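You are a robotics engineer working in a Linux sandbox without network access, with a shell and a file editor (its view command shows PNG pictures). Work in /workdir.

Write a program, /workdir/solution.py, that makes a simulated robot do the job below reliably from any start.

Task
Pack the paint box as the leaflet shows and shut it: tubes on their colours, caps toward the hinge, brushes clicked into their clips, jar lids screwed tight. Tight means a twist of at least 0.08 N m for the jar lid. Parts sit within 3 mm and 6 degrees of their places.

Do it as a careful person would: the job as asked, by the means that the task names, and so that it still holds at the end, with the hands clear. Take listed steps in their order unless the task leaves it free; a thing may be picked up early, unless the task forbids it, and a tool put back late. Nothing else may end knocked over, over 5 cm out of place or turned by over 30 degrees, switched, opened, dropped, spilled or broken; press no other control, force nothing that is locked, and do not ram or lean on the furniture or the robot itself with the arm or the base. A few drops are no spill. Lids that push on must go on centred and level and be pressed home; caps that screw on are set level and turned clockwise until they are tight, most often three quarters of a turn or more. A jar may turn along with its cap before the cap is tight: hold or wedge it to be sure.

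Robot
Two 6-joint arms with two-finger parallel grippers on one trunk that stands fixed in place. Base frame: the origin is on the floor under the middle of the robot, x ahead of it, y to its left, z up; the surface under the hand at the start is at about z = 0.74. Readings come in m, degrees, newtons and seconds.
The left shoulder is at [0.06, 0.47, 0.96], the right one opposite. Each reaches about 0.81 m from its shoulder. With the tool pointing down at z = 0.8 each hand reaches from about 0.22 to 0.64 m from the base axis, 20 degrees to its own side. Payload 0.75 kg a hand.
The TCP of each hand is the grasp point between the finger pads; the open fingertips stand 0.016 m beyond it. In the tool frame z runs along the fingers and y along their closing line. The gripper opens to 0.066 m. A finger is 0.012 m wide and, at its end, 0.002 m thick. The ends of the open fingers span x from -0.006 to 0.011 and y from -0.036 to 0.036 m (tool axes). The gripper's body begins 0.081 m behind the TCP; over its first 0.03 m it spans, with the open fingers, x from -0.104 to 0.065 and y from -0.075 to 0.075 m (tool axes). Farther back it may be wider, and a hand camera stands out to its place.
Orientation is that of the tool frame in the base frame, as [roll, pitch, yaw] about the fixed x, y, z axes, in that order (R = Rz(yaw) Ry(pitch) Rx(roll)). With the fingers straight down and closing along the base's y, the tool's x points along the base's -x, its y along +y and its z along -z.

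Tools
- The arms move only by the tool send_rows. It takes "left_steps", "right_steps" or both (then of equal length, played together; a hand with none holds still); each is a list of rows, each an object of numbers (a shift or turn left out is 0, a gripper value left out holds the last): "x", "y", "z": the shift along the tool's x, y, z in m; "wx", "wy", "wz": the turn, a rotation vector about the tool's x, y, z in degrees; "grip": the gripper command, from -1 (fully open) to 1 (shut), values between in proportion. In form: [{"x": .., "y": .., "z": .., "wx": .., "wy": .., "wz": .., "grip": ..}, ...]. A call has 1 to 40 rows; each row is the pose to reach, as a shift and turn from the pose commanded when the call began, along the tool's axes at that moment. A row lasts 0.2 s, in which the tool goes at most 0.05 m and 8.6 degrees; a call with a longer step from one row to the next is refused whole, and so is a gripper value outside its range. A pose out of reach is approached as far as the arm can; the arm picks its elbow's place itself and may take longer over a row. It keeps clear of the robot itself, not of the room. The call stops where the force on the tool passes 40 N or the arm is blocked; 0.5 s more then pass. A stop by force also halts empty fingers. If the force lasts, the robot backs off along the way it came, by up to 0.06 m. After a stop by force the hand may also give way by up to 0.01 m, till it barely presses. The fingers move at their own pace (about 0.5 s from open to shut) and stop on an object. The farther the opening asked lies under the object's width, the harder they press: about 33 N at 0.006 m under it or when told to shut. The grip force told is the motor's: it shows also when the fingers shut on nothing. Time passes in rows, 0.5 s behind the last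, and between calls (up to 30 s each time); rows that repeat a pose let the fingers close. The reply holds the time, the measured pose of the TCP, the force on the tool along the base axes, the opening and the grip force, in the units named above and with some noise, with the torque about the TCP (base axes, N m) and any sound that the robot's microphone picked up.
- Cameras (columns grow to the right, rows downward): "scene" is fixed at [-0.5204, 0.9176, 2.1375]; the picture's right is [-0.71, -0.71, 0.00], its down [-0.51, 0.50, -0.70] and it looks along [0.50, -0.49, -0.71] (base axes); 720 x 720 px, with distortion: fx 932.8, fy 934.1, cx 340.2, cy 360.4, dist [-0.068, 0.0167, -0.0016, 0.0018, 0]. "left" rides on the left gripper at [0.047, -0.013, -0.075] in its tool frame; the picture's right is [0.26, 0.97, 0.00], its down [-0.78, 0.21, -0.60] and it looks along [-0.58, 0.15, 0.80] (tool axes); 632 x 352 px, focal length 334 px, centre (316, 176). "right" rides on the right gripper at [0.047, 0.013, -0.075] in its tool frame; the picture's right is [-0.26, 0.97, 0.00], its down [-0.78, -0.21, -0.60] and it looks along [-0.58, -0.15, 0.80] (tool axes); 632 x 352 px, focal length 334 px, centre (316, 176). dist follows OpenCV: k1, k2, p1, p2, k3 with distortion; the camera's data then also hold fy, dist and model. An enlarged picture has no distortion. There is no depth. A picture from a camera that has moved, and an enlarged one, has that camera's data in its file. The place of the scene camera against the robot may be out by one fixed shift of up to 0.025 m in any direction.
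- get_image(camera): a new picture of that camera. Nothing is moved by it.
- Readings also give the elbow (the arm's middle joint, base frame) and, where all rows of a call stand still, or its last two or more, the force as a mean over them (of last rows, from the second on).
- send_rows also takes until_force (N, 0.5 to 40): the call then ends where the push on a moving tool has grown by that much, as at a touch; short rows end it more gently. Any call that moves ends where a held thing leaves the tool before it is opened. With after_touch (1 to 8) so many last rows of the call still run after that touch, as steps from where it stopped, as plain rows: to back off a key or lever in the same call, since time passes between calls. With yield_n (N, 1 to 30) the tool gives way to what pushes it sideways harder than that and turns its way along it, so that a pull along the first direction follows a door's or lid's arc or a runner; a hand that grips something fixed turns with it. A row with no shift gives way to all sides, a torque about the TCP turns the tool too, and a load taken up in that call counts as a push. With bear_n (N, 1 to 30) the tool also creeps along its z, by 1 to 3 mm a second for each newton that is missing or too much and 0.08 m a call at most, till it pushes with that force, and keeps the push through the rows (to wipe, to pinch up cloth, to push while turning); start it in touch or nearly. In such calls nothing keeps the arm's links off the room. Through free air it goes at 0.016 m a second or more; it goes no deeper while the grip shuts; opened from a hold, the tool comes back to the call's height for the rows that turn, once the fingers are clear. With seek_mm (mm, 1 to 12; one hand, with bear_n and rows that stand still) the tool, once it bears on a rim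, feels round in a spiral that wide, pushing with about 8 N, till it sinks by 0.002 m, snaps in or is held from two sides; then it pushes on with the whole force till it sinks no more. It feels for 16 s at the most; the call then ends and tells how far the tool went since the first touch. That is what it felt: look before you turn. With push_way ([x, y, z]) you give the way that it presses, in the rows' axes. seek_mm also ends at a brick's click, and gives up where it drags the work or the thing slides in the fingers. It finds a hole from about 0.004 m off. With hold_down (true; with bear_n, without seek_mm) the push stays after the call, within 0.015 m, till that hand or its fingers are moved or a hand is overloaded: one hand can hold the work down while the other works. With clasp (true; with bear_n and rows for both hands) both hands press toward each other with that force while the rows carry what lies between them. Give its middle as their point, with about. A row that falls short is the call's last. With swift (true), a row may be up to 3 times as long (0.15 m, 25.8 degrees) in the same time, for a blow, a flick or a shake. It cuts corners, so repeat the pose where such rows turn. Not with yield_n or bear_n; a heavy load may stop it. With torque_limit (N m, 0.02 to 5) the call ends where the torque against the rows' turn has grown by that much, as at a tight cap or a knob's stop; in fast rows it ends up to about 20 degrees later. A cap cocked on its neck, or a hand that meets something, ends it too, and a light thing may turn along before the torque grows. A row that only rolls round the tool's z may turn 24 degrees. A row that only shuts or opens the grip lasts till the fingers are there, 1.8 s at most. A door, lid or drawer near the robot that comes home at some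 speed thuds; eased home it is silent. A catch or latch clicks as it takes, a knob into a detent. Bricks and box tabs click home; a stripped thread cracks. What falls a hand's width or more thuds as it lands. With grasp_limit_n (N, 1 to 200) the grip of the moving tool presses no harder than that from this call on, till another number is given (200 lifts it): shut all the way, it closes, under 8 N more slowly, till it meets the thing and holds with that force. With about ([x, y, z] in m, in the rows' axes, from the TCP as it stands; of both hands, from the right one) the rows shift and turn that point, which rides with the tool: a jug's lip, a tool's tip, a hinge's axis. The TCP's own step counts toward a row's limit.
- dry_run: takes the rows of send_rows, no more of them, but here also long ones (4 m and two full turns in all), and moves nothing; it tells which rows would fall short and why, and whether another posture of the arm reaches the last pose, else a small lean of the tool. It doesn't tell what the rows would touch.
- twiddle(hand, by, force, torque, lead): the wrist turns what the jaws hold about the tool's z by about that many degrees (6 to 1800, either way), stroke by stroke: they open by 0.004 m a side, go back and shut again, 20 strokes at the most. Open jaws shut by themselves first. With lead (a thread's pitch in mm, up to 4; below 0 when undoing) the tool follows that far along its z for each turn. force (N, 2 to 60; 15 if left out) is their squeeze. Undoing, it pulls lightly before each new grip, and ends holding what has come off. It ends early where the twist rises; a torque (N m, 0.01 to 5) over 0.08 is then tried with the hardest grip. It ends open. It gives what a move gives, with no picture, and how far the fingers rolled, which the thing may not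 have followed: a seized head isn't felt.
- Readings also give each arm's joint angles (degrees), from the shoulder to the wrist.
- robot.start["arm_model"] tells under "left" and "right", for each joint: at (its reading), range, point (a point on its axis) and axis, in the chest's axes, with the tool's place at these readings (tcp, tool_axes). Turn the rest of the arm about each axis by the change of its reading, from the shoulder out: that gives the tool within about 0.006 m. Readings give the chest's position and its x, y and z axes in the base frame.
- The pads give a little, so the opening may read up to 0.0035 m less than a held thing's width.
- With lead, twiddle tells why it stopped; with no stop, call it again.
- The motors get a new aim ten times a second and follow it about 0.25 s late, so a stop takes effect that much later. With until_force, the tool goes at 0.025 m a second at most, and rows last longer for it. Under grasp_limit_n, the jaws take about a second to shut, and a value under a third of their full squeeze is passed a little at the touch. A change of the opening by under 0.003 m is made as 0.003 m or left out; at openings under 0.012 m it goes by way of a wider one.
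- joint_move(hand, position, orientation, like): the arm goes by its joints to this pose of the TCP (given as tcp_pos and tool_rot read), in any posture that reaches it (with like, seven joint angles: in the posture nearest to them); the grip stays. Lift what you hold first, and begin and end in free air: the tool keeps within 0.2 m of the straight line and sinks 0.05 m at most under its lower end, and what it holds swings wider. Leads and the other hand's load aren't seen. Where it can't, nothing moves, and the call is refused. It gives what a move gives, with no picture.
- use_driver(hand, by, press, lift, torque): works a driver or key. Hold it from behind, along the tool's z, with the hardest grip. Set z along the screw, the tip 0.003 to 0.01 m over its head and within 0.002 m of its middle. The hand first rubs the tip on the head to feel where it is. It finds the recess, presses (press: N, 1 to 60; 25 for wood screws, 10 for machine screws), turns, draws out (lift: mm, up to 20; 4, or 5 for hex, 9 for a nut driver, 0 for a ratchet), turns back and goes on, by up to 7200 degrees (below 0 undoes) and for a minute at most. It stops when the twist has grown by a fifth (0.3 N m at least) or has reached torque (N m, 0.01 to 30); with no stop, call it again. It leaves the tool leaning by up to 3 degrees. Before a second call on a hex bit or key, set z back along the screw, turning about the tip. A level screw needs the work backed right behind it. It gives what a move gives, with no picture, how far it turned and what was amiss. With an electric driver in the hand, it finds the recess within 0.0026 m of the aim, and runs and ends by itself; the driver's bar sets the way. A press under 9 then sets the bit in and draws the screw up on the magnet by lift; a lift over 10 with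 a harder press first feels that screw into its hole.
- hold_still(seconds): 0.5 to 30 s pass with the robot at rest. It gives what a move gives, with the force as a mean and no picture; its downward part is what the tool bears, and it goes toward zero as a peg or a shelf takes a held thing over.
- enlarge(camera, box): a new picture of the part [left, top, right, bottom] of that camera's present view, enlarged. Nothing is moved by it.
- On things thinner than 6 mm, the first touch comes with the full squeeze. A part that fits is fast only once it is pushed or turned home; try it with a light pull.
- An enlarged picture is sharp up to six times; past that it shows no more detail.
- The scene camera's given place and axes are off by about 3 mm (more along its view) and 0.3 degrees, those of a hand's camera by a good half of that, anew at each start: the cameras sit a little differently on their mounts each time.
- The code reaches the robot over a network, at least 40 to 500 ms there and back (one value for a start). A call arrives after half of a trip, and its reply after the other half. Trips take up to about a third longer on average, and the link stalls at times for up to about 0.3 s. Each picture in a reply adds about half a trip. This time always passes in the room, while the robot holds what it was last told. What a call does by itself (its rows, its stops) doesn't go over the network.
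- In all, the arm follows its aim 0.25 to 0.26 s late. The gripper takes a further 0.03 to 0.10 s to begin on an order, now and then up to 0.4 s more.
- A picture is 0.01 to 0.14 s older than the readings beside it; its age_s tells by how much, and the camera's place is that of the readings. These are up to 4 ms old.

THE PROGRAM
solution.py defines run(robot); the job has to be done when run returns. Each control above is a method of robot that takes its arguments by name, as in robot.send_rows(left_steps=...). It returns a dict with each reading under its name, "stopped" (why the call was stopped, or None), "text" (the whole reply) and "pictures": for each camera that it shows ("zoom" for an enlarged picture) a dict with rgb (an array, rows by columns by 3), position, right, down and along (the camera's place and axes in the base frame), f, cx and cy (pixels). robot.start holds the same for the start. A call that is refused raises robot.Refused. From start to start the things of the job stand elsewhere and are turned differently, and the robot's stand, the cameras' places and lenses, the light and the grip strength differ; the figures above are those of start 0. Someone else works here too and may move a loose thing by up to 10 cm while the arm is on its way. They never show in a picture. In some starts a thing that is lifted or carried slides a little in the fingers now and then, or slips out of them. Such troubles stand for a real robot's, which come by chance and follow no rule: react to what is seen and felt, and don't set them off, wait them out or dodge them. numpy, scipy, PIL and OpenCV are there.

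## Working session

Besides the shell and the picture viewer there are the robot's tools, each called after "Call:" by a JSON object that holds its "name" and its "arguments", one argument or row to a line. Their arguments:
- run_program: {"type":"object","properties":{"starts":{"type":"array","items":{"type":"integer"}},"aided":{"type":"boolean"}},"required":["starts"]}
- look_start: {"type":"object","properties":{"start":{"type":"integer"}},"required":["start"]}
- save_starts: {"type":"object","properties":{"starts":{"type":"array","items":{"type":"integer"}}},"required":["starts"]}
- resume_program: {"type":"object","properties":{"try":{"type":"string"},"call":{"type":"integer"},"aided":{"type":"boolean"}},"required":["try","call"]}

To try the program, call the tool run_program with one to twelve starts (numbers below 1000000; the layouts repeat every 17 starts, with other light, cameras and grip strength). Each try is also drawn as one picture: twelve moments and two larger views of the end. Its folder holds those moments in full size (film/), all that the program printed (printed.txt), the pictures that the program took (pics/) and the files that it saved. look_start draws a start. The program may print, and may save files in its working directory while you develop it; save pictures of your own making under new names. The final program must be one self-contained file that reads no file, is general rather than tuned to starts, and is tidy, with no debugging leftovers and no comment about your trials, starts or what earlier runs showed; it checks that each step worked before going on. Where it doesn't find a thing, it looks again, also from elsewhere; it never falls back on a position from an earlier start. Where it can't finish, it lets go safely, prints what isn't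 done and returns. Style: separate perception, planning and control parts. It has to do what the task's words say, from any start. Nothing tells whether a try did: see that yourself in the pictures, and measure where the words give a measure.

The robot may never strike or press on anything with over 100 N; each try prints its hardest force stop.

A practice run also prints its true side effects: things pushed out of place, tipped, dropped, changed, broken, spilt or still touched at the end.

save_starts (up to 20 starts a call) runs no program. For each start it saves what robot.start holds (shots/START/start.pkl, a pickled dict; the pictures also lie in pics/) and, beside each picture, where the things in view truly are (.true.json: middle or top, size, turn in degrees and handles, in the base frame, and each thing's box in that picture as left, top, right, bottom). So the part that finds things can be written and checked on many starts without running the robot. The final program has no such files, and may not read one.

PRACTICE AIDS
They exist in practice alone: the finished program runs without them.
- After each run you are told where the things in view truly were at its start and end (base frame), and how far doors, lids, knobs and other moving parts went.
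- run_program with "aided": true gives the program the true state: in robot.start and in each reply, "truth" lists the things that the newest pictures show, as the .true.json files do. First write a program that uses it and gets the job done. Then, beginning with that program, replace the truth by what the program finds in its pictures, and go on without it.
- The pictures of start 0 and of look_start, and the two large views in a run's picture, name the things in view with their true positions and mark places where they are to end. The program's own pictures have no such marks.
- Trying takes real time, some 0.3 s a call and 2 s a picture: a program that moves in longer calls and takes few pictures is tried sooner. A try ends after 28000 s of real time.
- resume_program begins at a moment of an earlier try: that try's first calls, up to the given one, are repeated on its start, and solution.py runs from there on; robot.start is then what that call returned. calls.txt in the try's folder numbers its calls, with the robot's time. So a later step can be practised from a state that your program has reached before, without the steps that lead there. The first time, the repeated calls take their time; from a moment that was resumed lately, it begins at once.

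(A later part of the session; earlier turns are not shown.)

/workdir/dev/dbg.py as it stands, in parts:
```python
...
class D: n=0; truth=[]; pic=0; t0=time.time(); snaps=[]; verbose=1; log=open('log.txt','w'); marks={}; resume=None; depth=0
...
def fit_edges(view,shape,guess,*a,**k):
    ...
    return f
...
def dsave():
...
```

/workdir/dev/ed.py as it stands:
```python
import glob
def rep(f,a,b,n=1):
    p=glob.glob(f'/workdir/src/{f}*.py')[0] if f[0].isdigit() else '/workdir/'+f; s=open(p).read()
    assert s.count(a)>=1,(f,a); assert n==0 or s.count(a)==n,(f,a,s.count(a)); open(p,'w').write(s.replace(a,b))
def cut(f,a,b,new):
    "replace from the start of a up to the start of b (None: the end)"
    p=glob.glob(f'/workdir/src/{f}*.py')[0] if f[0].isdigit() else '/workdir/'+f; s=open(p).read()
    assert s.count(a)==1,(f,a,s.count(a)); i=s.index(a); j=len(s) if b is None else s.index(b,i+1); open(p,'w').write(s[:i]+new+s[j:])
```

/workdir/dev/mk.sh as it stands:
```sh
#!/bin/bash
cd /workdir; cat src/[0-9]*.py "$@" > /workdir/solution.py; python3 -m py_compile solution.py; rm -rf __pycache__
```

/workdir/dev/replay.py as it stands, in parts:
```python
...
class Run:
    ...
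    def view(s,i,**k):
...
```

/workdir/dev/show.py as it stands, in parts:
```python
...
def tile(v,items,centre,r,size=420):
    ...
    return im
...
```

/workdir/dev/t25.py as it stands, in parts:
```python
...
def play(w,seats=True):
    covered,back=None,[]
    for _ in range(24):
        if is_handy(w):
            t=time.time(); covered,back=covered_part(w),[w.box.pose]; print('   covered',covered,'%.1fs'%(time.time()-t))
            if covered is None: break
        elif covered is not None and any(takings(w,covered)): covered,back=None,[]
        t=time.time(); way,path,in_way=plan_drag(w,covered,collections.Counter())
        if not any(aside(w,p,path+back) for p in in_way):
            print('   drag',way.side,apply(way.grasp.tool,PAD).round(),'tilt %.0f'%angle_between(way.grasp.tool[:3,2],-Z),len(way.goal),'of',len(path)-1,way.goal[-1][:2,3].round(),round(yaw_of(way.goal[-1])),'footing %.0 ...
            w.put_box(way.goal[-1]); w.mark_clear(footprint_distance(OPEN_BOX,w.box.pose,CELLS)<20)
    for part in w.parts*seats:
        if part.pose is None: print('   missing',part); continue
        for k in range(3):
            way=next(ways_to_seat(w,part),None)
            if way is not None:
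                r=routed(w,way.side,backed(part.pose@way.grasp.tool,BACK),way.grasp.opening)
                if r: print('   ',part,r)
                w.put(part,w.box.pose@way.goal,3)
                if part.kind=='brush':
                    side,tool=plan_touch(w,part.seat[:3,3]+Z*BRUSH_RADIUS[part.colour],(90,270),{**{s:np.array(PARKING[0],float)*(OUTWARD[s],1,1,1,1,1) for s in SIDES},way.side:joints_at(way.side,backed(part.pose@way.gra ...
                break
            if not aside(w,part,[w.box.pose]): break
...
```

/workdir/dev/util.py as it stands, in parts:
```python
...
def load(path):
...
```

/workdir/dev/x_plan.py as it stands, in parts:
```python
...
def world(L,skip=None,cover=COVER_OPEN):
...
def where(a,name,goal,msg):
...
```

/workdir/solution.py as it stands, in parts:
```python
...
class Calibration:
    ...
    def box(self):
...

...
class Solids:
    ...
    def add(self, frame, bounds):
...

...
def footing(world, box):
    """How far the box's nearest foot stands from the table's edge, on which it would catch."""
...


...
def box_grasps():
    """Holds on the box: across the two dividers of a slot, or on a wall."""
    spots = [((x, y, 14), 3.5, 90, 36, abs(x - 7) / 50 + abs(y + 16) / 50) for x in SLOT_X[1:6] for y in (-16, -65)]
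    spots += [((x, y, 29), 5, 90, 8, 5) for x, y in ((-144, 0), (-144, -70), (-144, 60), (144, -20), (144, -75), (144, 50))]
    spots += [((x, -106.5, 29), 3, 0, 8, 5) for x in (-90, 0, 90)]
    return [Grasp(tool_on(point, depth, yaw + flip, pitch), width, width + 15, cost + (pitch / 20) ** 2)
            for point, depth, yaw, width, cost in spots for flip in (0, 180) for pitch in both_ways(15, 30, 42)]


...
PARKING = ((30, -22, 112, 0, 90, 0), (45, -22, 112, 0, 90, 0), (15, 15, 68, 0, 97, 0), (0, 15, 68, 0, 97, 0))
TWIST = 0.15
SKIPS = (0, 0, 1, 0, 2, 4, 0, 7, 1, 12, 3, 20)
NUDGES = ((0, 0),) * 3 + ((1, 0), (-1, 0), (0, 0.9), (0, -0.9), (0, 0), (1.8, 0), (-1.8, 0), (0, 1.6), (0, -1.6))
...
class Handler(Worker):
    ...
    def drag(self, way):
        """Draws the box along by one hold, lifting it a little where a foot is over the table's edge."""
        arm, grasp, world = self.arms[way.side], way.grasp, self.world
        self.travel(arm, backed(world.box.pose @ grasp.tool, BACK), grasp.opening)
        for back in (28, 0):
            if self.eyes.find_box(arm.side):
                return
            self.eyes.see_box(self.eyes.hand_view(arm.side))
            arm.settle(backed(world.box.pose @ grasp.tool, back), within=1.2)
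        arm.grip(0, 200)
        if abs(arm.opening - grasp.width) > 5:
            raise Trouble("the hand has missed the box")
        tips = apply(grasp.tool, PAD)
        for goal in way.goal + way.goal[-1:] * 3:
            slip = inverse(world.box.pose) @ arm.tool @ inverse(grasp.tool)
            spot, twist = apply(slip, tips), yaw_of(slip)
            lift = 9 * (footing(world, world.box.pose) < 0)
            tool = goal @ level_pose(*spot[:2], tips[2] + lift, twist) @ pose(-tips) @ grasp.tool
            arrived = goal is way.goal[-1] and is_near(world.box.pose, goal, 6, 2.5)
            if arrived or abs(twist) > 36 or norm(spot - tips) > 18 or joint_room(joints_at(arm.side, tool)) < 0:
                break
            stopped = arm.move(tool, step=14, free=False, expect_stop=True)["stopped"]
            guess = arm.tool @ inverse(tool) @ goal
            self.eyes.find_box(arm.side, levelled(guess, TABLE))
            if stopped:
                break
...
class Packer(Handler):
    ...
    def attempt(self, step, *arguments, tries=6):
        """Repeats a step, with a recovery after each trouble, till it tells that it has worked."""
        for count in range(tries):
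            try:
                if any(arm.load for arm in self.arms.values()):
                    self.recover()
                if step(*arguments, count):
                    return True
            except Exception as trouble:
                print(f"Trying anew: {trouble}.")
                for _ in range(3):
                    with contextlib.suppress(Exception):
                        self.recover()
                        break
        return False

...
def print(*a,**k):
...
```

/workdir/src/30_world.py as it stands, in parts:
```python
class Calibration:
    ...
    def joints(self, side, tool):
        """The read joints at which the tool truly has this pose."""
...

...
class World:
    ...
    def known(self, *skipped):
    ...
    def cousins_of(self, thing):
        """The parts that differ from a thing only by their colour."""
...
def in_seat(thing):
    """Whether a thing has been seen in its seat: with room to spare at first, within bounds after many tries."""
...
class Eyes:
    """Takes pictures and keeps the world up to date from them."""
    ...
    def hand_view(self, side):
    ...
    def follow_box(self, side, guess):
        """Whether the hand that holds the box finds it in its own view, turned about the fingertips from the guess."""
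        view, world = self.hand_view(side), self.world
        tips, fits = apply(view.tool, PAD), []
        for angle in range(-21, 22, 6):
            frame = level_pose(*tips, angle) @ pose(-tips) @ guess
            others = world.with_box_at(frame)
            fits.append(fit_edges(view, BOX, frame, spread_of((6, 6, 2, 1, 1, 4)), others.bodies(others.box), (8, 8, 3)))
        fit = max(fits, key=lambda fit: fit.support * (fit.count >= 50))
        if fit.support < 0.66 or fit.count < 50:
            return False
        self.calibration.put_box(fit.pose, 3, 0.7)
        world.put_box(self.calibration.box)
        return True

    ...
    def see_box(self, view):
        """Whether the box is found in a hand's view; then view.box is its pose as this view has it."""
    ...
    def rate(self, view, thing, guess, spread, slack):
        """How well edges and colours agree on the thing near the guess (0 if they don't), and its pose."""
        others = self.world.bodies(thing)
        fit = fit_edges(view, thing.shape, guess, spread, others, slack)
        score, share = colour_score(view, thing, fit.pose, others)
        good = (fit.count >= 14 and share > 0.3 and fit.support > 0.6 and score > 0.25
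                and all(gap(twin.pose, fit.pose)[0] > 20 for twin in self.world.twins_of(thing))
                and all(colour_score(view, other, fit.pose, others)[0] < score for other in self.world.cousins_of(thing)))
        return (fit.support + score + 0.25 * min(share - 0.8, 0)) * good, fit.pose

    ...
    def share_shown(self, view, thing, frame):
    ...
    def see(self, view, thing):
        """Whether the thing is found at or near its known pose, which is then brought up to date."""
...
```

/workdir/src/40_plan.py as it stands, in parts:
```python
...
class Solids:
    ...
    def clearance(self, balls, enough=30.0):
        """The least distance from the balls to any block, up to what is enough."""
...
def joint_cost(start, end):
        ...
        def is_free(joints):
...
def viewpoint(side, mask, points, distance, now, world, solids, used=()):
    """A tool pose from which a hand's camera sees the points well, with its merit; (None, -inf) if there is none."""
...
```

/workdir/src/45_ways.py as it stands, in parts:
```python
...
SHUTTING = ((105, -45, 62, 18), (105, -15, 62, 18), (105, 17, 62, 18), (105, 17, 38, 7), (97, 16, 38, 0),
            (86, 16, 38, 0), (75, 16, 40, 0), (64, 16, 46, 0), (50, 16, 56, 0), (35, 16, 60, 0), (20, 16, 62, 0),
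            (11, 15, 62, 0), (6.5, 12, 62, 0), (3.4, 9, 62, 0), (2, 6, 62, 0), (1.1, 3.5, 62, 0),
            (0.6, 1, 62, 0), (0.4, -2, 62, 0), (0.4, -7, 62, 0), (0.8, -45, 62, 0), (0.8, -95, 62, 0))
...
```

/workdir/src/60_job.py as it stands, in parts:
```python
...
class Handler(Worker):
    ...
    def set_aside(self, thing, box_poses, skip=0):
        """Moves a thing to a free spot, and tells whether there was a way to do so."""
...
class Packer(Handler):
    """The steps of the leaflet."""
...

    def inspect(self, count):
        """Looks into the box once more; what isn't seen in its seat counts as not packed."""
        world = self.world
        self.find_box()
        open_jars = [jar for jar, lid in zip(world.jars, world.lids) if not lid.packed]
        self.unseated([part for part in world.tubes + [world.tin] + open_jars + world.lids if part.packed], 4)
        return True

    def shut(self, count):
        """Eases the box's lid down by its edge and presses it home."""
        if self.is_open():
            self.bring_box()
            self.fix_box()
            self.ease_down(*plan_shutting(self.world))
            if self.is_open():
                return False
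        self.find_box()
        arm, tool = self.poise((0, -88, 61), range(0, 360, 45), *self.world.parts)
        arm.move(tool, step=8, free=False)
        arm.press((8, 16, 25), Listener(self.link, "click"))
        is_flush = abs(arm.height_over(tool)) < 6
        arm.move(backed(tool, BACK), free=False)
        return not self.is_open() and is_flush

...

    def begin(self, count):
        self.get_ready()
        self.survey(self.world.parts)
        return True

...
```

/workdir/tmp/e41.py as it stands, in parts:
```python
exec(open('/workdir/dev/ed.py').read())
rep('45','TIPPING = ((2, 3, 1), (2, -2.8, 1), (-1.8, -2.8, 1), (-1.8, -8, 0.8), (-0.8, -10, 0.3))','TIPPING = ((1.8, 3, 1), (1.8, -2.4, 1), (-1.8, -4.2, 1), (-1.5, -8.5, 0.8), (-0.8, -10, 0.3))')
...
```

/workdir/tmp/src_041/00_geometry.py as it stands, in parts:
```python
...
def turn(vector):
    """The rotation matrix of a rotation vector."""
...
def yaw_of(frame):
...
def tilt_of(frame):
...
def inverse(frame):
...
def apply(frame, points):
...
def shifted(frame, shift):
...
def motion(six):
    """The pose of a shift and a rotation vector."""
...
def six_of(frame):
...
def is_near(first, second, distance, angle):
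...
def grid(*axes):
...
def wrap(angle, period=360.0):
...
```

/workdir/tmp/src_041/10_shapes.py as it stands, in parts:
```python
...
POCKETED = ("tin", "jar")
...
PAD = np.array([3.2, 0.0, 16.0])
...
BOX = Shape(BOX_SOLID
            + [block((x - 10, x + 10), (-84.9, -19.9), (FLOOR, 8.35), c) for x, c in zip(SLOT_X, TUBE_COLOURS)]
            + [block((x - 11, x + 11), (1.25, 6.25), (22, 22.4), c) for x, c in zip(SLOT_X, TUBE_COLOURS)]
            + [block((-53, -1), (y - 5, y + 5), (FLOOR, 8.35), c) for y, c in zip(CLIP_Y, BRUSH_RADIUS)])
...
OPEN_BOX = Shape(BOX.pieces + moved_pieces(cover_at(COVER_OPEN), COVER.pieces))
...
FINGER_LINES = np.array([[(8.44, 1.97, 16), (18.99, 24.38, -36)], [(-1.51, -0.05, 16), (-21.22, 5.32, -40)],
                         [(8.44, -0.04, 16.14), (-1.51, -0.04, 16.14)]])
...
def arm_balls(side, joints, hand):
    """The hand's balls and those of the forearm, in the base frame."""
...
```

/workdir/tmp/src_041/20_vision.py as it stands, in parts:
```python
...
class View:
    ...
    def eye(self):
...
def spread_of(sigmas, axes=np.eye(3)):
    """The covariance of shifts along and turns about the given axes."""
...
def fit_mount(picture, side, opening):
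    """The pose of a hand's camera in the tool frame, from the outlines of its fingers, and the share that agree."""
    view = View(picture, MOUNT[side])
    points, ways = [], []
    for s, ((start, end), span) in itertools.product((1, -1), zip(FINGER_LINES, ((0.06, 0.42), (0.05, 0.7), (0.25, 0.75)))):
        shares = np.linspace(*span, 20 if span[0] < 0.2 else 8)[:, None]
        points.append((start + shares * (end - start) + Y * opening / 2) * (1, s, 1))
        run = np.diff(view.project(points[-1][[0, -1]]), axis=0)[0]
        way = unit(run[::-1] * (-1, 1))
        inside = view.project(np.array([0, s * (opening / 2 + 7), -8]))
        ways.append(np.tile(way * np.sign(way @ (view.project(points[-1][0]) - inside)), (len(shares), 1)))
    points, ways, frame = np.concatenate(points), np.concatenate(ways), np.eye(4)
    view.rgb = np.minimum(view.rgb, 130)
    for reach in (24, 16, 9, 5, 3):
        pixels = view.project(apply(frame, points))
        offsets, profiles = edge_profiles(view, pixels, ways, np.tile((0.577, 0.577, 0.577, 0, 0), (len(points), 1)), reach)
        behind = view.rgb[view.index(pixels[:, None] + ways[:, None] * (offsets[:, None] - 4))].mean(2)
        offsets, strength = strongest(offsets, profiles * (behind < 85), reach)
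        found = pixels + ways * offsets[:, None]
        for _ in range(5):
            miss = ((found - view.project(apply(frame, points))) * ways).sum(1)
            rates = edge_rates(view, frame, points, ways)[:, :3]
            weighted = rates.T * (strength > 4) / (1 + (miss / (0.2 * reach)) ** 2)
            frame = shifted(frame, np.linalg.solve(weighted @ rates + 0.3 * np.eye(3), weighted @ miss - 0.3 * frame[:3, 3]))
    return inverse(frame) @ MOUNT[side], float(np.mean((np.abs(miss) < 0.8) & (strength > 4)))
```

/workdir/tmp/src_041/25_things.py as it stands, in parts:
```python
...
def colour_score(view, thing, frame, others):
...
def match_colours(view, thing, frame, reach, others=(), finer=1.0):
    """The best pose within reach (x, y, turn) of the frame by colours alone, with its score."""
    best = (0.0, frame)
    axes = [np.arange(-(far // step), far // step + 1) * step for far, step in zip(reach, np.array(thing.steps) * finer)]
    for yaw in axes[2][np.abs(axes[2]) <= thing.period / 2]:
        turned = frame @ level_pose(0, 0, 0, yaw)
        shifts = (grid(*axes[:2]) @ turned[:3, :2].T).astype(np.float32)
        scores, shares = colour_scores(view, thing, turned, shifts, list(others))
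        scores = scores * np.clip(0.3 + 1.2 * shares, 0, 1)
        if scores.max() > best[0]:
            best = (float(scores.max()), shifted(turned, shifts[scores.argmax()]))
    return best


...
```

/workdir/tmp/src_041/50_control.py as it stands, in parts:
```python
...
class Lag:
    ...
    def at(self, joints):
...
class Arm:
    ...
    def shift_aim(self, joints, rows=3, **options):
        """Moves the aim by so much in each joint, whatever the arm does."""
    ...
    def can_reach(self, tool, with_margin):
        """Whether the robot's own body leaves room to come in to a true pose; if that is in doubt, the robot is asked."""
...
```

```bash
cd /workdir && python3 - <<'EOF'
exec(open('dev/ed.py').read())
rep('60',"lift = 9 * (footing(world, world.box.pose) < 0)\n","lift = 9 * (footing(world, world.box.pose) < 0) + np.clip(tips[2] - spot[2], 0, 4)\n")
rep('60','''"""Draws the box along by one hold, lifting it a little where a foot is over the table's edge."""''','''"""Draws the box along by one hold, lifting a little where a foot is over the table's edge or the tips sink."""''')
rep('45','''    spots += [((x, y, 29), 5, 90, 8, 5) for x, y in ((-144, 0), (-144, -70), (-144, 60), (144, -20), (144, -75), (144, 50))]
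''','''    spots += [((-144, y, 29), 5, 90, 8, 5) for y in (0, -70, 60)] + [((144, y, 29), 4, 90, 8, 5) for y in (-20, -75, 50)]
''')
rep('60','''        for count in range(tries):
            try:
                if any(arm.load''','''        for count in range(tries):
            if self.link.readings["time"] > PATIENCE:
                break
            try:
                if any(arm.load''')
rep('60','TWIST = 0.15\n','TWIST, PATIENCE = 0.15, 7200.0\n')
EOF
sed -n 1,58p src/50_control.py; dev/mk.sh; awk 'length>120{print FILENAME":"FNR": "length}' src/*.py | wc -l; python3 - <<'EOF'
import ast,re,collections
s=open('/workdir/solution.py').read(); t=ast.parse(s)
names=collections.Counter(re.findall(r'[A-Za-z_]\w*',s))
defs=set()
for n in ast.walk(t):
    if isinstance(n,(ast.FunctionDef,ast.ClassDef)): defs.add(n.name)
    elif isinstance(n,ast.Name) and isinstance(n.ctx,ast.Store): defs.add(n.id)
    elif isinstance(n,ast.Attribute) and isinstance(n.ctx,ast.Store): defs.add(n.attr)
    elif isinstance(n,ast.alias): defs.add((n.asname or n.name).split('.')[0])
print('once:',[d for d in defs if names[d]==1])
for f in ast.walk(t):
    if isinstance(f,ast.FunctionDef):
        st={n.id for n in ast.walk(f) if isinstance(n,ast.Name) and isinstance(n.ctx,ast.Store)}|{a.arg for a in f.args.args}
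        ld={n.id for n in ast.walk(f) if isinstance(n,ast.Name) and isinstance(n.ctx,ast.Load)}
        u=st-ld-{'_','self'}
        if u: print(f.name,u)
EOF
```

```text
# ======================================================================================
# Control
# ======================================================================================


class Link:
    """The calls to the robot and its latest readings, in millimetres."""

    def __init__(self, robot):
        self.robot, self.start, self.readings = robot, robot.start, robot.start
        self.sounds = []

    def call(self, name, **arguments):
        try:
            reply = getattr(self.robot, name)(**arguments)
        except self.robot.Refused as refusal:
            raise Trouble(f"{name} was refused: {refusal}") from refusal
        if "left_tcp_pos" in reply:
            self.readings = reply
        self.sounds += [line for line in reply["text"].splitlines() if line.startswith("heard")]
        return reply

    def picture(self, camera):
        return self.call("get_image", camera=camera)["pictures"][camera]

    def enlarged(self, camera, box):
        return self.call("enlarge", camera=camera, box=[int(edge) for edge in box])["pictures"]["zoom"]

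    def read_tool(self, side):
        angles = Rotation.from_euler("xyz", self.readings[f"{side}_tool_rot"], degrees=True)
        return pose(1000 * np.array(self.readings[f"{side}_tcp_pos"]), angles.as_matrix())

    def joints(self, side):
        return joints_at(side, self.read_tool(side))

    def opening(self, side):
        return 1000 * self.readings[f"{side}_grip_width"]


class Lag:
    """How far each joint comes to rest short of its aim, by gravity and friction; refined with every free move."""

    def __init__(self):
        self.sense = np.ones(6)
        self.factors = np.array([[0, 0.18, 0, 0], [-1.1, 1.05, -0.35, 0.12], [-0.15, 0.35, 0.1, 0.1],
                                 [0, 0.15, 0, 0], [0, 0.22, 0.1, 0], [0, 0.2, 0, 0]])
        self.spread = np.array([np.diag(np.square([0.3, 0.12, 0.1, 0.05]))] * 6)

    def terms(self, joints):
        upper, fore, hand = np.radians(np.cumsum(joints[[1, 2, 4]]))
        upper, fore, hand = 0.6 * math.cos(upper) + 3 * math.sin(upper), 3 * math.sin(fore), 2 * math.sin(hand)
        load = np.array([0, upper + 0.55 * fore + 0.2 * hand - 3.3, fore + 0.4 * hand - 2.3, 0, hand, 0])
        return np.c_[np.ones(6), self.sense, load, load * self.sense]

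    def at(self, joints):
        return (self.terms(joints) * self.factors).sum(1)

25
once: ['__call__', '__str__']
inspect {'count'}
shut {'count'}
begin {'count'}
```

```bash
cd /workdir && cat src/00_geometry.py | sed -n 1,187p
```

```text
"""Packs the paint box as its leaflet shows and shuts it.

Lengths are in millimetres and angles in degrees; a pose is a 4 x 4 matrix in the base frame.
The file has five parts: geometry and shapes, perception, planning, control, and the job.
"""
import collections
import contextlib
import copy
import dataclasses
import functools
import heapq
import itertools
import math
import re
from dataclasses import dataclass

import cv2
import numpy as np
from scipy import ndimage
from scipy.spatial import ConvexHull
from scipy.spatial.transform import Rotation

# ======================================================================================
# Geometry
# ======================================================================================

X, Y, Z = np.eye(3)
DOWN = np.diag([-1.0, 1.0, -1.0])
TABLE = 740.0
SIDES = ("left", "right")
OUTWARD = {"left": 1, "right": -1}


class Trouble(Exception):
    """A step did not work; it may be tried anew after a fresh look."""


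class OutOfReach(Trouble):
    """The robot could not go all the way that it was told."""


def turn(vector):
    """The rotation matrix of a rotation vector."""
    return cv2.Rodrigues(np.radians(np.asarray(vector, float)))[0]


def turn_of(rotation):
    """The rotation vector of a rotation matrix."""
    return Rotation.from_matrix(rotation[:3, :3]).as_rotvec(degrees=True)


def pose(place=(0, 0, 0), rotation=None):
    result = np.eye(4)
    result[:3, 3] = place
    if rotation is not None:
        result[:3, :3] = rotation
    return result


def level_pose(x, y, z, yaw):
    return pose((x, y, z), turn(Z * yaw))


HALF_TURN = level_pose(0, 0, 0, 180)


def yaw_of(frame):
    return math.degrees(math.atan2(frame[1, 0] - frame[0, 1], frame[0, 0] + frame[1, 1]))


def levelled(frame, z=None):
    return level_pose(*frame[:2, 3], frame[2, 3] if z is None else z, yaw_of(frame))


def rolled(frame, angle):
    """A pose turned about its own y axis."""
    return frame @ pose(rotation=turn(Y * angle))


def tilt_of(frame):
    return angle_between(frame[:3, 2], Z)


def roll_of(frame):
    return -math.degrees(math.asin(frame[2, 0]))


def inverse(frame):
    return pose(-frame[:3, :3].T @ frame[:3, 3], frame[:3, :3].T)


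def apply(frame, points):
    return np.asarray(points, float) @ frame[:3, :3].T + frame[:3, 3]


def shifted(frame, shift):
    return pose(frame[:3, 3] + shift, frame[:3, :3])


def motion(six):
    """The pose of a shift and a rotation vector."""
    return pose(six[:3], turn(six[3:]))


def six_of(frame):
    return np.r_[frame[:3, 3], turn_of(frame)]


def between(start, end, share):
    return start @ motion(six_of(inverse(start) @ end) * share)


def gap(first, second):
    """Distance and angle between two poses."""
    six = six_of(inverse(first) @ second)
    return norm(six[:3]), norm(six[3:])


def is_near(first, second, distance, angle):
    return bool(np.all(np.less(gap(first, second), (distance, angle))))


def grid(*axes):
    return np.stack(np.meshgrid(*axes, indexing="ij"), -1).reshape(-1, len(axes))


def first_of(entry):
    return entry[0]


def norm(vectors):
    return np.linalg.norm(vectors, axis=-1)


def unit(vectors):
    return vectors / np.maximum(norm(vectors), 1e-12)[..., None]


def wrap(angle, period=360.0):
    return (angle + period / 2) % period - period / 2


def angle_between(first, second):
    return math.degrees(math.acos(np.clip(unit(first) @ unit(second), -1, 1)))


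SHOULDER = {"left": np.array([60.0, 470.0, 960.0]), "right": np.array([60.0, -470.0, 960.0])}
UPPER_ARM = np.array([60.0, 0.0, 300.0])
FOREARM = 300.0
HAND_LENGTH = 200.0
JOINT_LOW = np.array([-170.0, -60.0, 22.0, -115.0, 14.0, -168.0])
JOINT_HIGH = np.array([170.0, 68.5, 165.0, 115.0, 121.0, 168.0])


def arm_frames(side, joints):
    """Elbow, wrist and tool pose at joints (swing, shoulder, elbow, roll, pitch, spin)."""
    upper = turn(Z * joints[0]) @ turn(Y * joints[1])
    fore = upper @ turn(Y * joints[2])
    hand = fore @ turn(Z * joints[3]) @ turn(Y * joints[4]) @ turn(Z * joints[5])
    elbow = SHOULDER[side] + upper @ UPPER_ARM
    wrist = elbow + fore[:, 2] * FOREARM
    return elbow, wrist, pose(wrist + hand[:, 2] * HAND_LENGTH, hand)


def tool_at(side, joints):
    return arm_frames(side, joints)[2]


def joints_at(side, tool):
    """The elbow-up joints for a tool pose; the arm is stretched if the pose is too far."""
    wrist = tool[:3, 3] - tool[:3, 2] * HAND_LENGTH - SHOULDER[side]
    upper, offset = norm(UPPER_ARM), math.atan2(UPPER_ARM[0], UPPER_ARM[2])
    cosine = (wrist @ wrist - upper ** 2 - FOREARM ** 2) / (2 * upper * FOREARM)
    bend = math.acos(min(1.0, max(-1.0, cosine)))
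    lean = math.atan2(math.hypot(wrist[0], wrist[1]), wrist[2])
    lean -= math.atan2(FOREARM * math.sin(bend), upper + FOREARM * math.cos(bend))
    arm = np.degrees([math.atan2(wrist[1], wrist[0]), lean - offset, bend + offset])
    hand = (turn(Z * arm[0]) @ turn(Y * (arm[1] + arm[2]))).T @ tool[:3, :3]
    return np.r_[arm, np.degrees([math.atan2(hand[1, 2], hand[0, 2]),
                                  math.acos(min(1.0, max(-1.0, hand[2, 2]))),
                                  math.atan2(hand[2, 1], -hand[2, 0])])]


def joint_room(joints):
    """Degrees left to the nearest limit of the working range; negative outside it."""
    return min((joints - JOINT_LOW).min(), (JOINT_HIGH - joints).min())
```

```bash
cd /workdir && awk 'length>120{print substr(FILENAME,5,2)":"FNR":"$0}' src/*.py
```

```text
20:257:            frame = frame @ motion(np.linalg.solve(weight + prior, weighted @ miss - prior @ six_of(inverse(guess) @ frame)))
20:266:    for s, ((start, end), span) in itertools.product((1, -1), zip(FINGER_LINES, ((0.06, 0.42), (0.05, 0.7), (0.25, 0.75)))):
20:277:        offsets, profiles = edge_profiles(view, pixels, ways, np.tile((0.577, 0.577, 0.577, 0, 0), (len(points), 1)), reach)
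20:285:            frame = shifted(frame, np.linalg.solve(weighted @ rates + 0.3 * np.eye(3), weighted @ miss - 0.3 * frame[:3, 3]))
25:75:    axes = [np.arange(-(far // step), far // step + 1) * step for far, step in zip(reach, np.array(thing.steps) * finer)]
30:209:    return math.hypot(x, y) < distance and z < 3 and abs(wrap(yaw_of(off), thing.period)) < angle and tilt_of(off) < tilt
30:277:        ring = np.array([(radius * math.cos(a), radius * math.sin(a), z) for a in np.arange(8) * np.pi / 4 for z in (0, 150)])
30:337:            if side is None or not (self.see_box(self.hand_view(side)) if guess is None else self.follow_box(side, guess)):
30:340:        moved = not any(known is not None and is_near(known, frame, 4, 1.3) for known in (self.sighting, world.box.pose))
30:359:            fits.append(fit_edges(view, BOX, frame, spread_of((6, 6, 2, 1, 1, 4)), others.bodies(others.box), (8, 8, 3)))
30:407:                and all(colour_score(view, other, fit.pose, others)[0] < score for other in self.world.cousins_of(thing)))
30:536:        if part.in_box is not None and self.share_shown(view, part, part.pose) > 0.5 and self.see(view, part) and in_seat(part):
30:555:        cases += [(sunk, (5, 0.7, 2, 0.5, 5, 2), slack, 0.1) for sunk in ((0, 6, 11) if thing.kind in POCKETED else (0,))]
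30:556:        fits = [fit_edges(view, thing.shape, view.tool @ shifted(held, Z * sunk), spread_of(sigmas, axes), others, shifts)
40:92:        return all(is_free(first + (second - first) * k / count) for k in sorted(range(1, count), key=lambda k: -(k & -k)))
40:129:        merit -= sum(0.5 * math.exp(-(joint_cost(other, joints) + 0.2 * abs(other[5] - joints[5])) / 35) for other in used)
45:160:    for shape, frame in [(other.shape, other.pose) for other in world.known(thing)] + [(OPEN_BOX, b) for b in box_poses]:
45:338:    spots += [((-144, y, 29), 5, 90, 8, 5) for y in (0, -70, 60)] + [((144, y, 29), 4, 90, 8, 5) for y in (-20, -75, 50)]
45:484:            room = min(solids[step[0]].clearance(arm_balls(side, each, upper), 8.0) for step, each in zip(SHUTTING, joints))
50:154:            joints, last, aim = np.where(moving, target, joints), aim, np.where(moving, target + self.lag.at(target), aim)
50:219:        return self.shift_aim(np.eye(6)[5] * angle, max(2, min(8, math.ceil(abs(angle) / 3.3)), math.ceil(abs(angle) / 6.7)), **options)["stopped"]
50:245:        """Whether the robot's own body leaves room to come in to a true pose; if that is in doubt, the robot is asked."""
60:68:        options = [(*viewpoint(side, self.eyes.masks[side], points, distance, self.arms[side].joints, self.world, solids,
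60:200:            if all(arm.can_reach(each, with_margin=skip % 2 == 0) for each in (tool, frame @ way.goal @ way.grasp.tool)):
60:296:            elif covered is not None and (covered.pose is None or self.set_aside(covered, [world.box.pose] + back, skip)):
```

```bash
cd /workdir && python3 - <<'EOF'
exec(open('dev/ed.py').read())
rep('20','''            frame = frame @ motion(np.linalg.solve(weight + prior, weighted @ miss - prior @ six_of(inverse(guess) @ frame)))''',
'''            pull = weighted @ miss - prior @ six_of(inverse(guess) @ frame)
            frame = frame @ motion(np.linalg.solve(weight + prior, pull))''')
rep('20','''    points, ways = [], []
    for s, ((start, end), span) in itertools.product((1, -1), zip(FINGER_LINES, ((0.06, 0.42), (0.05, 0.7), (0.25, 0.75)))):''',
'''    points, ways, spans = [], [], ((0.06, 0.42), (0.05, 0.7), (0.25, 0.75))
    for s, ((start, end), span) in itertools.product((1, -1), zip(FINGER_LINES, spans)):''')
rep('20','''    view.rgb = np.minimum(view.rgb, 130)
''','''    view.rgb, brighter = np.minimum(view.rgb, 130), np.tile((0.577, 0.577, 0.577, 0, 0), (len(points), 1))
''')
rep('20','''ways, np.tile((0.577, 0.577, 0.577, 0, 0), (len(points), 1)), reach)''','''ways, brighter, reach)''')
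rep('20','''            frame = shifted(frame, np.linalg.solve(weighted @ rates + 0.3 * np.eye(3), weighted @ miss - 0.3 * frame[:3, 3]))''',
'''            pull = weighted @ miss - 0.3 * frame[:3, 3]
            frame = shifted(frame, np.linalg.solve(weighted @ rates + 0.3 * np.eye(3), pull))''')
rep('25','''    best = (0.0, frame)
    axes = [np.arange(-(far // step), far // step + 1) * step for far, step in zip(reach, np.array(thing.steps) * finer)]''',
'''    best, steps = (0.0, frame), np.array(thing.steps) * finer
    axes = [np.arange(-(far // step), far // step + 1) * step for far, step in zip(reach, steps)]''')
rep('30','''    return math.hypot(x, y) < distance and z < 3 and abs(wrap(yaw_of(off), thing.period)) < angle and tilt_of(off) < tilt''',
'''    turned = abs(wrap(yaw_of(off), thing.period))
    return math.hypot(x, y) < distance and z < 3 and turned < angle and tilt_of(off) < tilt''')
rep('30','''        ring = np.array([(radius * math.cos(a), radius * math.sin(a), z) for a in np.arange(8) * np.pi / 4 for z in (0, 150)])''',
'''        ring = np.array([turn(Z * angle) @ (radius, 0, z) for angle, z in grid(range(0, 360, 45), (0, 150))])''')
rep('30','''            if side is None or not (self.see_box(self.hand_view(side)) if guess is None else self.follow_box(side, guess)):
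''','''            found = side and (self.see_box(self.hand_view(side)) if guess is None else self.follow_box(side, guess))
            if not found:
''')
rep('30','''        moved = not any(known is not None and is_near(known, frame, 4, 1.3) for known in (self.sighting, world.box.pose))''',
'''        known = [each for each in (self.sighting, world.box.pose) if each is not None]
        moved = not any(is_near(each, frame, 4, 1.3) for each in known)''')
rep('30','''        tips, fits = apply(view.tool, PAD), []''','''        tips, spread, fits = apply(view.tool, PAD), spread_of((6, 6, 2, 1, 1, 4)), []''')
rep('30','''fit_edges(view, BOX, frame, spread_of((6, 6, 2, 1, 1, 4)), others.bodies''','''fit_edges(view, BOX, frame, spread, others.bodies''')
rep('30','''        score, share = colour_score(view, thing, fit.pose, others)
        good''','''        score, share = colour_score(view, thing, fit.pose, others)
        rival_scores = (colour_score(view, other, fit.pose, others)[0] for other in self.world.cousins_of(thing))
        good''')
rep('30','''all(colour_score(view, other, fit.pose, others)[0] < score for other in self.world.cousins_of(thing)))''','''all(rival < score for rival in rival_scores))''')
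rep('30','''        if part.in_box is not None and self.share_shown(view, part, part.pose) > 0.5 and self.see(view, part) and in_seat(part):
''','''        shows = part.in_box is not None and self.share_shown(view, part, part.pose) > 0.5
        if shows and self.see(view, part) and in_seat(part):
''')
rep('30','''        cases += [(sunk, (5, 0.7, 2, 0.5, 5, 2), slack, 0.1) for sunk in ((0, 6, 11) if thing.kind in POCKETED else (0,))]
        fits = [fit_edges(view, thing.shape, view.tool @ shifted(held, Z * sunk), spread_of(sigmas, axes), others, shifts)
                for sunk, sigmas, shifts, _ in cases]''','''        depths = (0, 6, 11) if thing.kind in POCKETED else (0,)
        cases += [(sunk, (5, 0.7, 2, 0.5, 5, 2), slack, 0.1) for sunk in depths]
        fits = [fit_edges(view, thing.shape, view.tool @ shifted(held, Z * sunk), spread_of(sigmas, axes), others, far)
                for sunk, sigmas, far, _ in cases]''')
rep('40','''        return all(is_free(first + (second - first) * k / count) for k in sorted(range(1, count), key=lambda k: -(k & -k)))''',
'''        coarse_to_fine = sorted(range(1, count), key=lambda k: -(k & -k))
        return all(is_free(first + (second - first) * k / count) for k in coarse_to_fine)''')
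rep('40','''        merit -= sum(0.5 * math.exp(-(joint_cost(other, joints) + 0.2 * abs(other[5] - joints[5])) / 35) for other in used)''',
'''        for other in used:
            merit -= 0.5 * math.exp(-(joint_cost(other, joints) + 0.2 * abs(other[5] - joints[5])) / 35)''')
rep('45','''    for shape, frame in [(other.shape, other.pose) for other in world.known(thing)] + [(OPEN_BOX, b) for b in box_poses]:''',
'''    bodies = [(other.shape, other.pose) for other in world.known(thing)] + [(OPEN_BOX, box) for box in box_poses]
    for shape, frame in bodies:''')
rep('45','''    spots += [((-144, y, 29), 5, 90, 8, 5) for y in (0, -70, 60)] + [((144, y, 29), 4, 90, 8, 5) for y in (-20, -75, 50)]
''','''    spots += [((-144, y, 29), 5, 90, 8, 5) for y in (0, -70, 60)]
    spots += [((144, y, 29), 4, 90, 8, 5) for y in (-20, -75, 50)]
''')
rep('45','''            room = min(solids[step[0]].clearance(arm_balls(side, each, upper), 8.0) for step, each in zip(SHUTTING, joints))''',
'''            room = min(solids[angle].clearance(arm_balls(side, each, upper), 8.0)
                       for (angle, *_), each in zip(SHUTTING, joints))''')
rep('50','''            joints, last, aim = np.where(moving, target, joints), aim, np.where(moving, target + self.lag.at(target), aim)''',
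'''            joints = np.where(moving, target, joints)
            last, aim = aim, np.where(moving, target + self.lag.at(target), aim)''')
rep('50','''        return self.shift_aim(np.eye(6)[5] * angle, max(2, min(8, math.ceil(abs(angle) / 3.3)), math.ceil(abs(angle) / 6.7)), **options)["stopped"]''',
'''        rows = max(2, min(8, math.ceil(abs(angle) / 3.3)), math.ceil(abs(angle) / 6.7))
        return self.shift_aim(np.eye(6)[5] * angle, rows, **options)["stopped"]''')
rep('50','''"""Whether the robot's own body leaves room to come in to a true pose; if that is in doubt, the robot is asked."""''','''"""Whether the robot's own body leaves room to come in to a true pose; in doubt, the robot is asked."""''')
rep('60','''        options = [(*viewpoint(side, self.eyes.masks[side], points, distance, self.arms[side].joints, self.world, solids,
                               used[side]), side) for side in sides]''','''        options = [(*viewpoint(side, self.eyes.masks[side], points, distance, self.arms[side].joints, self.world,
                               solids, used[side]), side) for side in sides]''')
rep('60','''            if all(arm.can_reach(each, with_margin=skip % 2 == 0) for each in (tool, frame @ way.goal @ way.grasp.tool)):''',
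'''            ends = (tool, frame @ way.goal @ way.grasp.tool)
            if all(arm.can_reach(end, with_margin=skip % 2 == 0) for end in ends):''')
rep('60','''            elif covered is not None and (covered.pose is None or self.set_aside(covered, [world.box.pose] + back, skip)):''',
'''            elif covered and (covered.pose is None or self.set_aside(covered, [world.box.pose] + back, skip)):''')
rep('60','def inspect(self, count)','def inspect(self, _)'); rep('60','def shut(self, count)','def shut(self, _)'); rep('60','def begin(self, count)','def begin(self, _)')
EOF
awk 'length>120{print substr(FILENAME,5,2)":"FNR":"$0}' src/*.py; grep -n "cap\b\|tmax\|D.resume" dev/dbg.py | cut -c1-200
```

```text
8:D.troubles=0; D.cap=7; D.tmax=1900
14:    if anew and D.troubles>D.cap: raise Cap
20:    if W.link.readings['time']-D.tstart>D.tmax: raise Cap
23:    s=pickle.loads(zlib.decompress(base64.b64decode(D.resume))); w=W.world; c=w.calibration; c.state,c.spread,c.mount=s['cal']; D.n=s['n']
108:    if D.resume and 'left_tcp_pos' not in robot.start: robot.start.update(pickle.loads(zlib.decompress(base64.b64decode(D.resume)))['readings'])
110:    if D.resume: restore(s)
125:D.tmax=2600
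```

```bash
cd /workdir && cat > dev/r1.py <<'EOF'
_run=run
def run(robot):
    if D.resume: Packer.begin=lambda s,c:True
    if round(robot.start['left_tcp_pos'][0]*1e4)%4==0:
        old=Eyes.spot_box; print('FORCED hand sight')
        Eyes.spot_box=lambda s,g: None if g is None else old(s,g)
    try: _run(robot)
    except Cap: print('CAPPED')
    finally: dsave()
EOF
python3 - <<'EOF'
import glob,re
for d in sorted(glob.glob('/workdir/runs/03[1-9]_*')+glob.glob('/workdir/runs/04*')):
    try: L=open(d+'/log.txt').read().splitlines()
    except: continue
    take=''
    for i,l in enumerate(L):
        m=re.match(r'\[(\d+)\] +take (.*?) (left|right)',l)
        if m: take=m.group(2); n0=int(m.group(1)); g=None
        m=re.match(r'\[(\d+)\] +grip 0.0',l)
        if m: g=int(m.group(1))
        if ('PRINT' in l and ('left the' in l)):
            n=int(re.match(r'\[(\d+)',l).group(1)); print(d[-11:],take,'calls after grip',n-(g or 0),re.sub(r' +',' ',l)[-120:-48])
EOF
```

```text
031_start12 red brush calls after grip 23 NT Trying anew: stopped in row 4 (right hand): the held thing left the t
/033_start5 white tube calls after grip 13 INT Trying anew: stopped in row 4 (left hand): the held thing left the t
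/033_start5 red tube calls after grip 1 INT Trying anew: stopped in row 8 (left hand): the held thing left the t
/037_start3 blue tube calls after grip 13 INT Trying anew: stopped in row 4 (left hand): the held thing left the t
042_start35 jar calls after grip 1 NT Trying anew: stopped in row 7 (right hand): the held thing left the t
042_start50 white tube calls after grip 1 INT Trying anew: stopped in row 5 (left hand): the held thing left the t
```

```bash
cd /workdir && cp -r src tmp/src_042 && dev/mk.sh dev/dbg.py dev/r1.py && python3 -c "import ast;ast.parse(open('solution.py').read())" && timeout 300 python3 dev/t25.py 042_start48 042_start48:152 2>&1 | grep -v "brush .* press" | cut -c1-150
```

```text
042_start48 [521.  59.] 9 edge 228.0
   aside white tube left [434. 312.] -> [610. 460.] 
   NO WAY ASIDE blue tube
   drag left [-92. -16.  10.] tilt 0 8 of 13 [530. 100.] -90 footing 167 4s 
   aside red tube left [318. 266.] -> [430. 320.] 
   aside tin right [ 633. -149.] -> [ 430. -320.] 
   drag left [-26. -16.  10.] tilt 0 5 of 5 [370.  60.] -90 footing 66 2s 
   covered None 0.4s
Traceback (most recent call last):
  File "/workdir/dev/t25.py", line 36, in <module>
    w=world_at(run,int(n) if n else ms[1]); print(a,w.box.pose[:2,3].round(),round(yaw_of(w.box.pose)),'edge',w.edge)
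  File "<string>", line 4, in world_at
KeyError: 152
```

```bash
cd /workdir && sed -i 's/elif covered is not None and any(takings(w,covered)): covered,back=None,\[\]/elif covered is not None and aside(w,covered,[w.box.pose]+back): covered,back=None,[]/' dev/t25.py && M=$(python3 -c "import pickle;print(sorted(pickle.load(open('runs/042_start48/marks.pkl','rb')))[-2])") && timeout 500 python3 dev/t25.py 042_start48:$M 041_start18:107 041_start31:237 2>&1 | grep -v "brush .* press" | cut -c1-150
```

```text
042_start48:727 [398.  63.] -62 edge 228.0
   drag left [  7. -16.  10.] tilt 0 2 of 2 [355.  60.] -90 footing 48 3s 
   covered None 0.4s
041_start18:107 [377.  33.] -92 edge 236.0
   covered white tube 0.9s
   drag left [  7. -16.  10.] tilt 0 2 of 2 [377.   3.] -117 footing 22 2s 
   aside white tube left [547. 161.] -> [450. 540.] 
   drag right [  7. -16.  10.] tilt 0 3 of 3 [370.  20.] -90 footing 41 3s 
   covered None 0.4s
041_start31:237 [366. 124.] -88 edge 224.0
   covered blue tube 0.6s
   NO WAY ASIDE tin
   drag right [144.  51.  25.] tilt 15 5 of 5 [406.  64.] -168 footing 32 7s 
   aside blue tube left [580. 256.] -> [430. 340.] 
   drag left [-144.    1.   24.] tilt 15 9 of 9 [370.  60.] -90 footing 65 2s 
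   covered tin 0.1s
   drag right [144. -20.  25.] tilt 0 2 of 2 [410.  60.] -65 footing 67 2s 
   aside tin right [ 638. -150.] -> [ 430. -320.] 
   drag right [144. -20.  25.] tilt 0 2 of 2 [355.  60.] -90 footing 55 2s 
   covered None 0.1s
```

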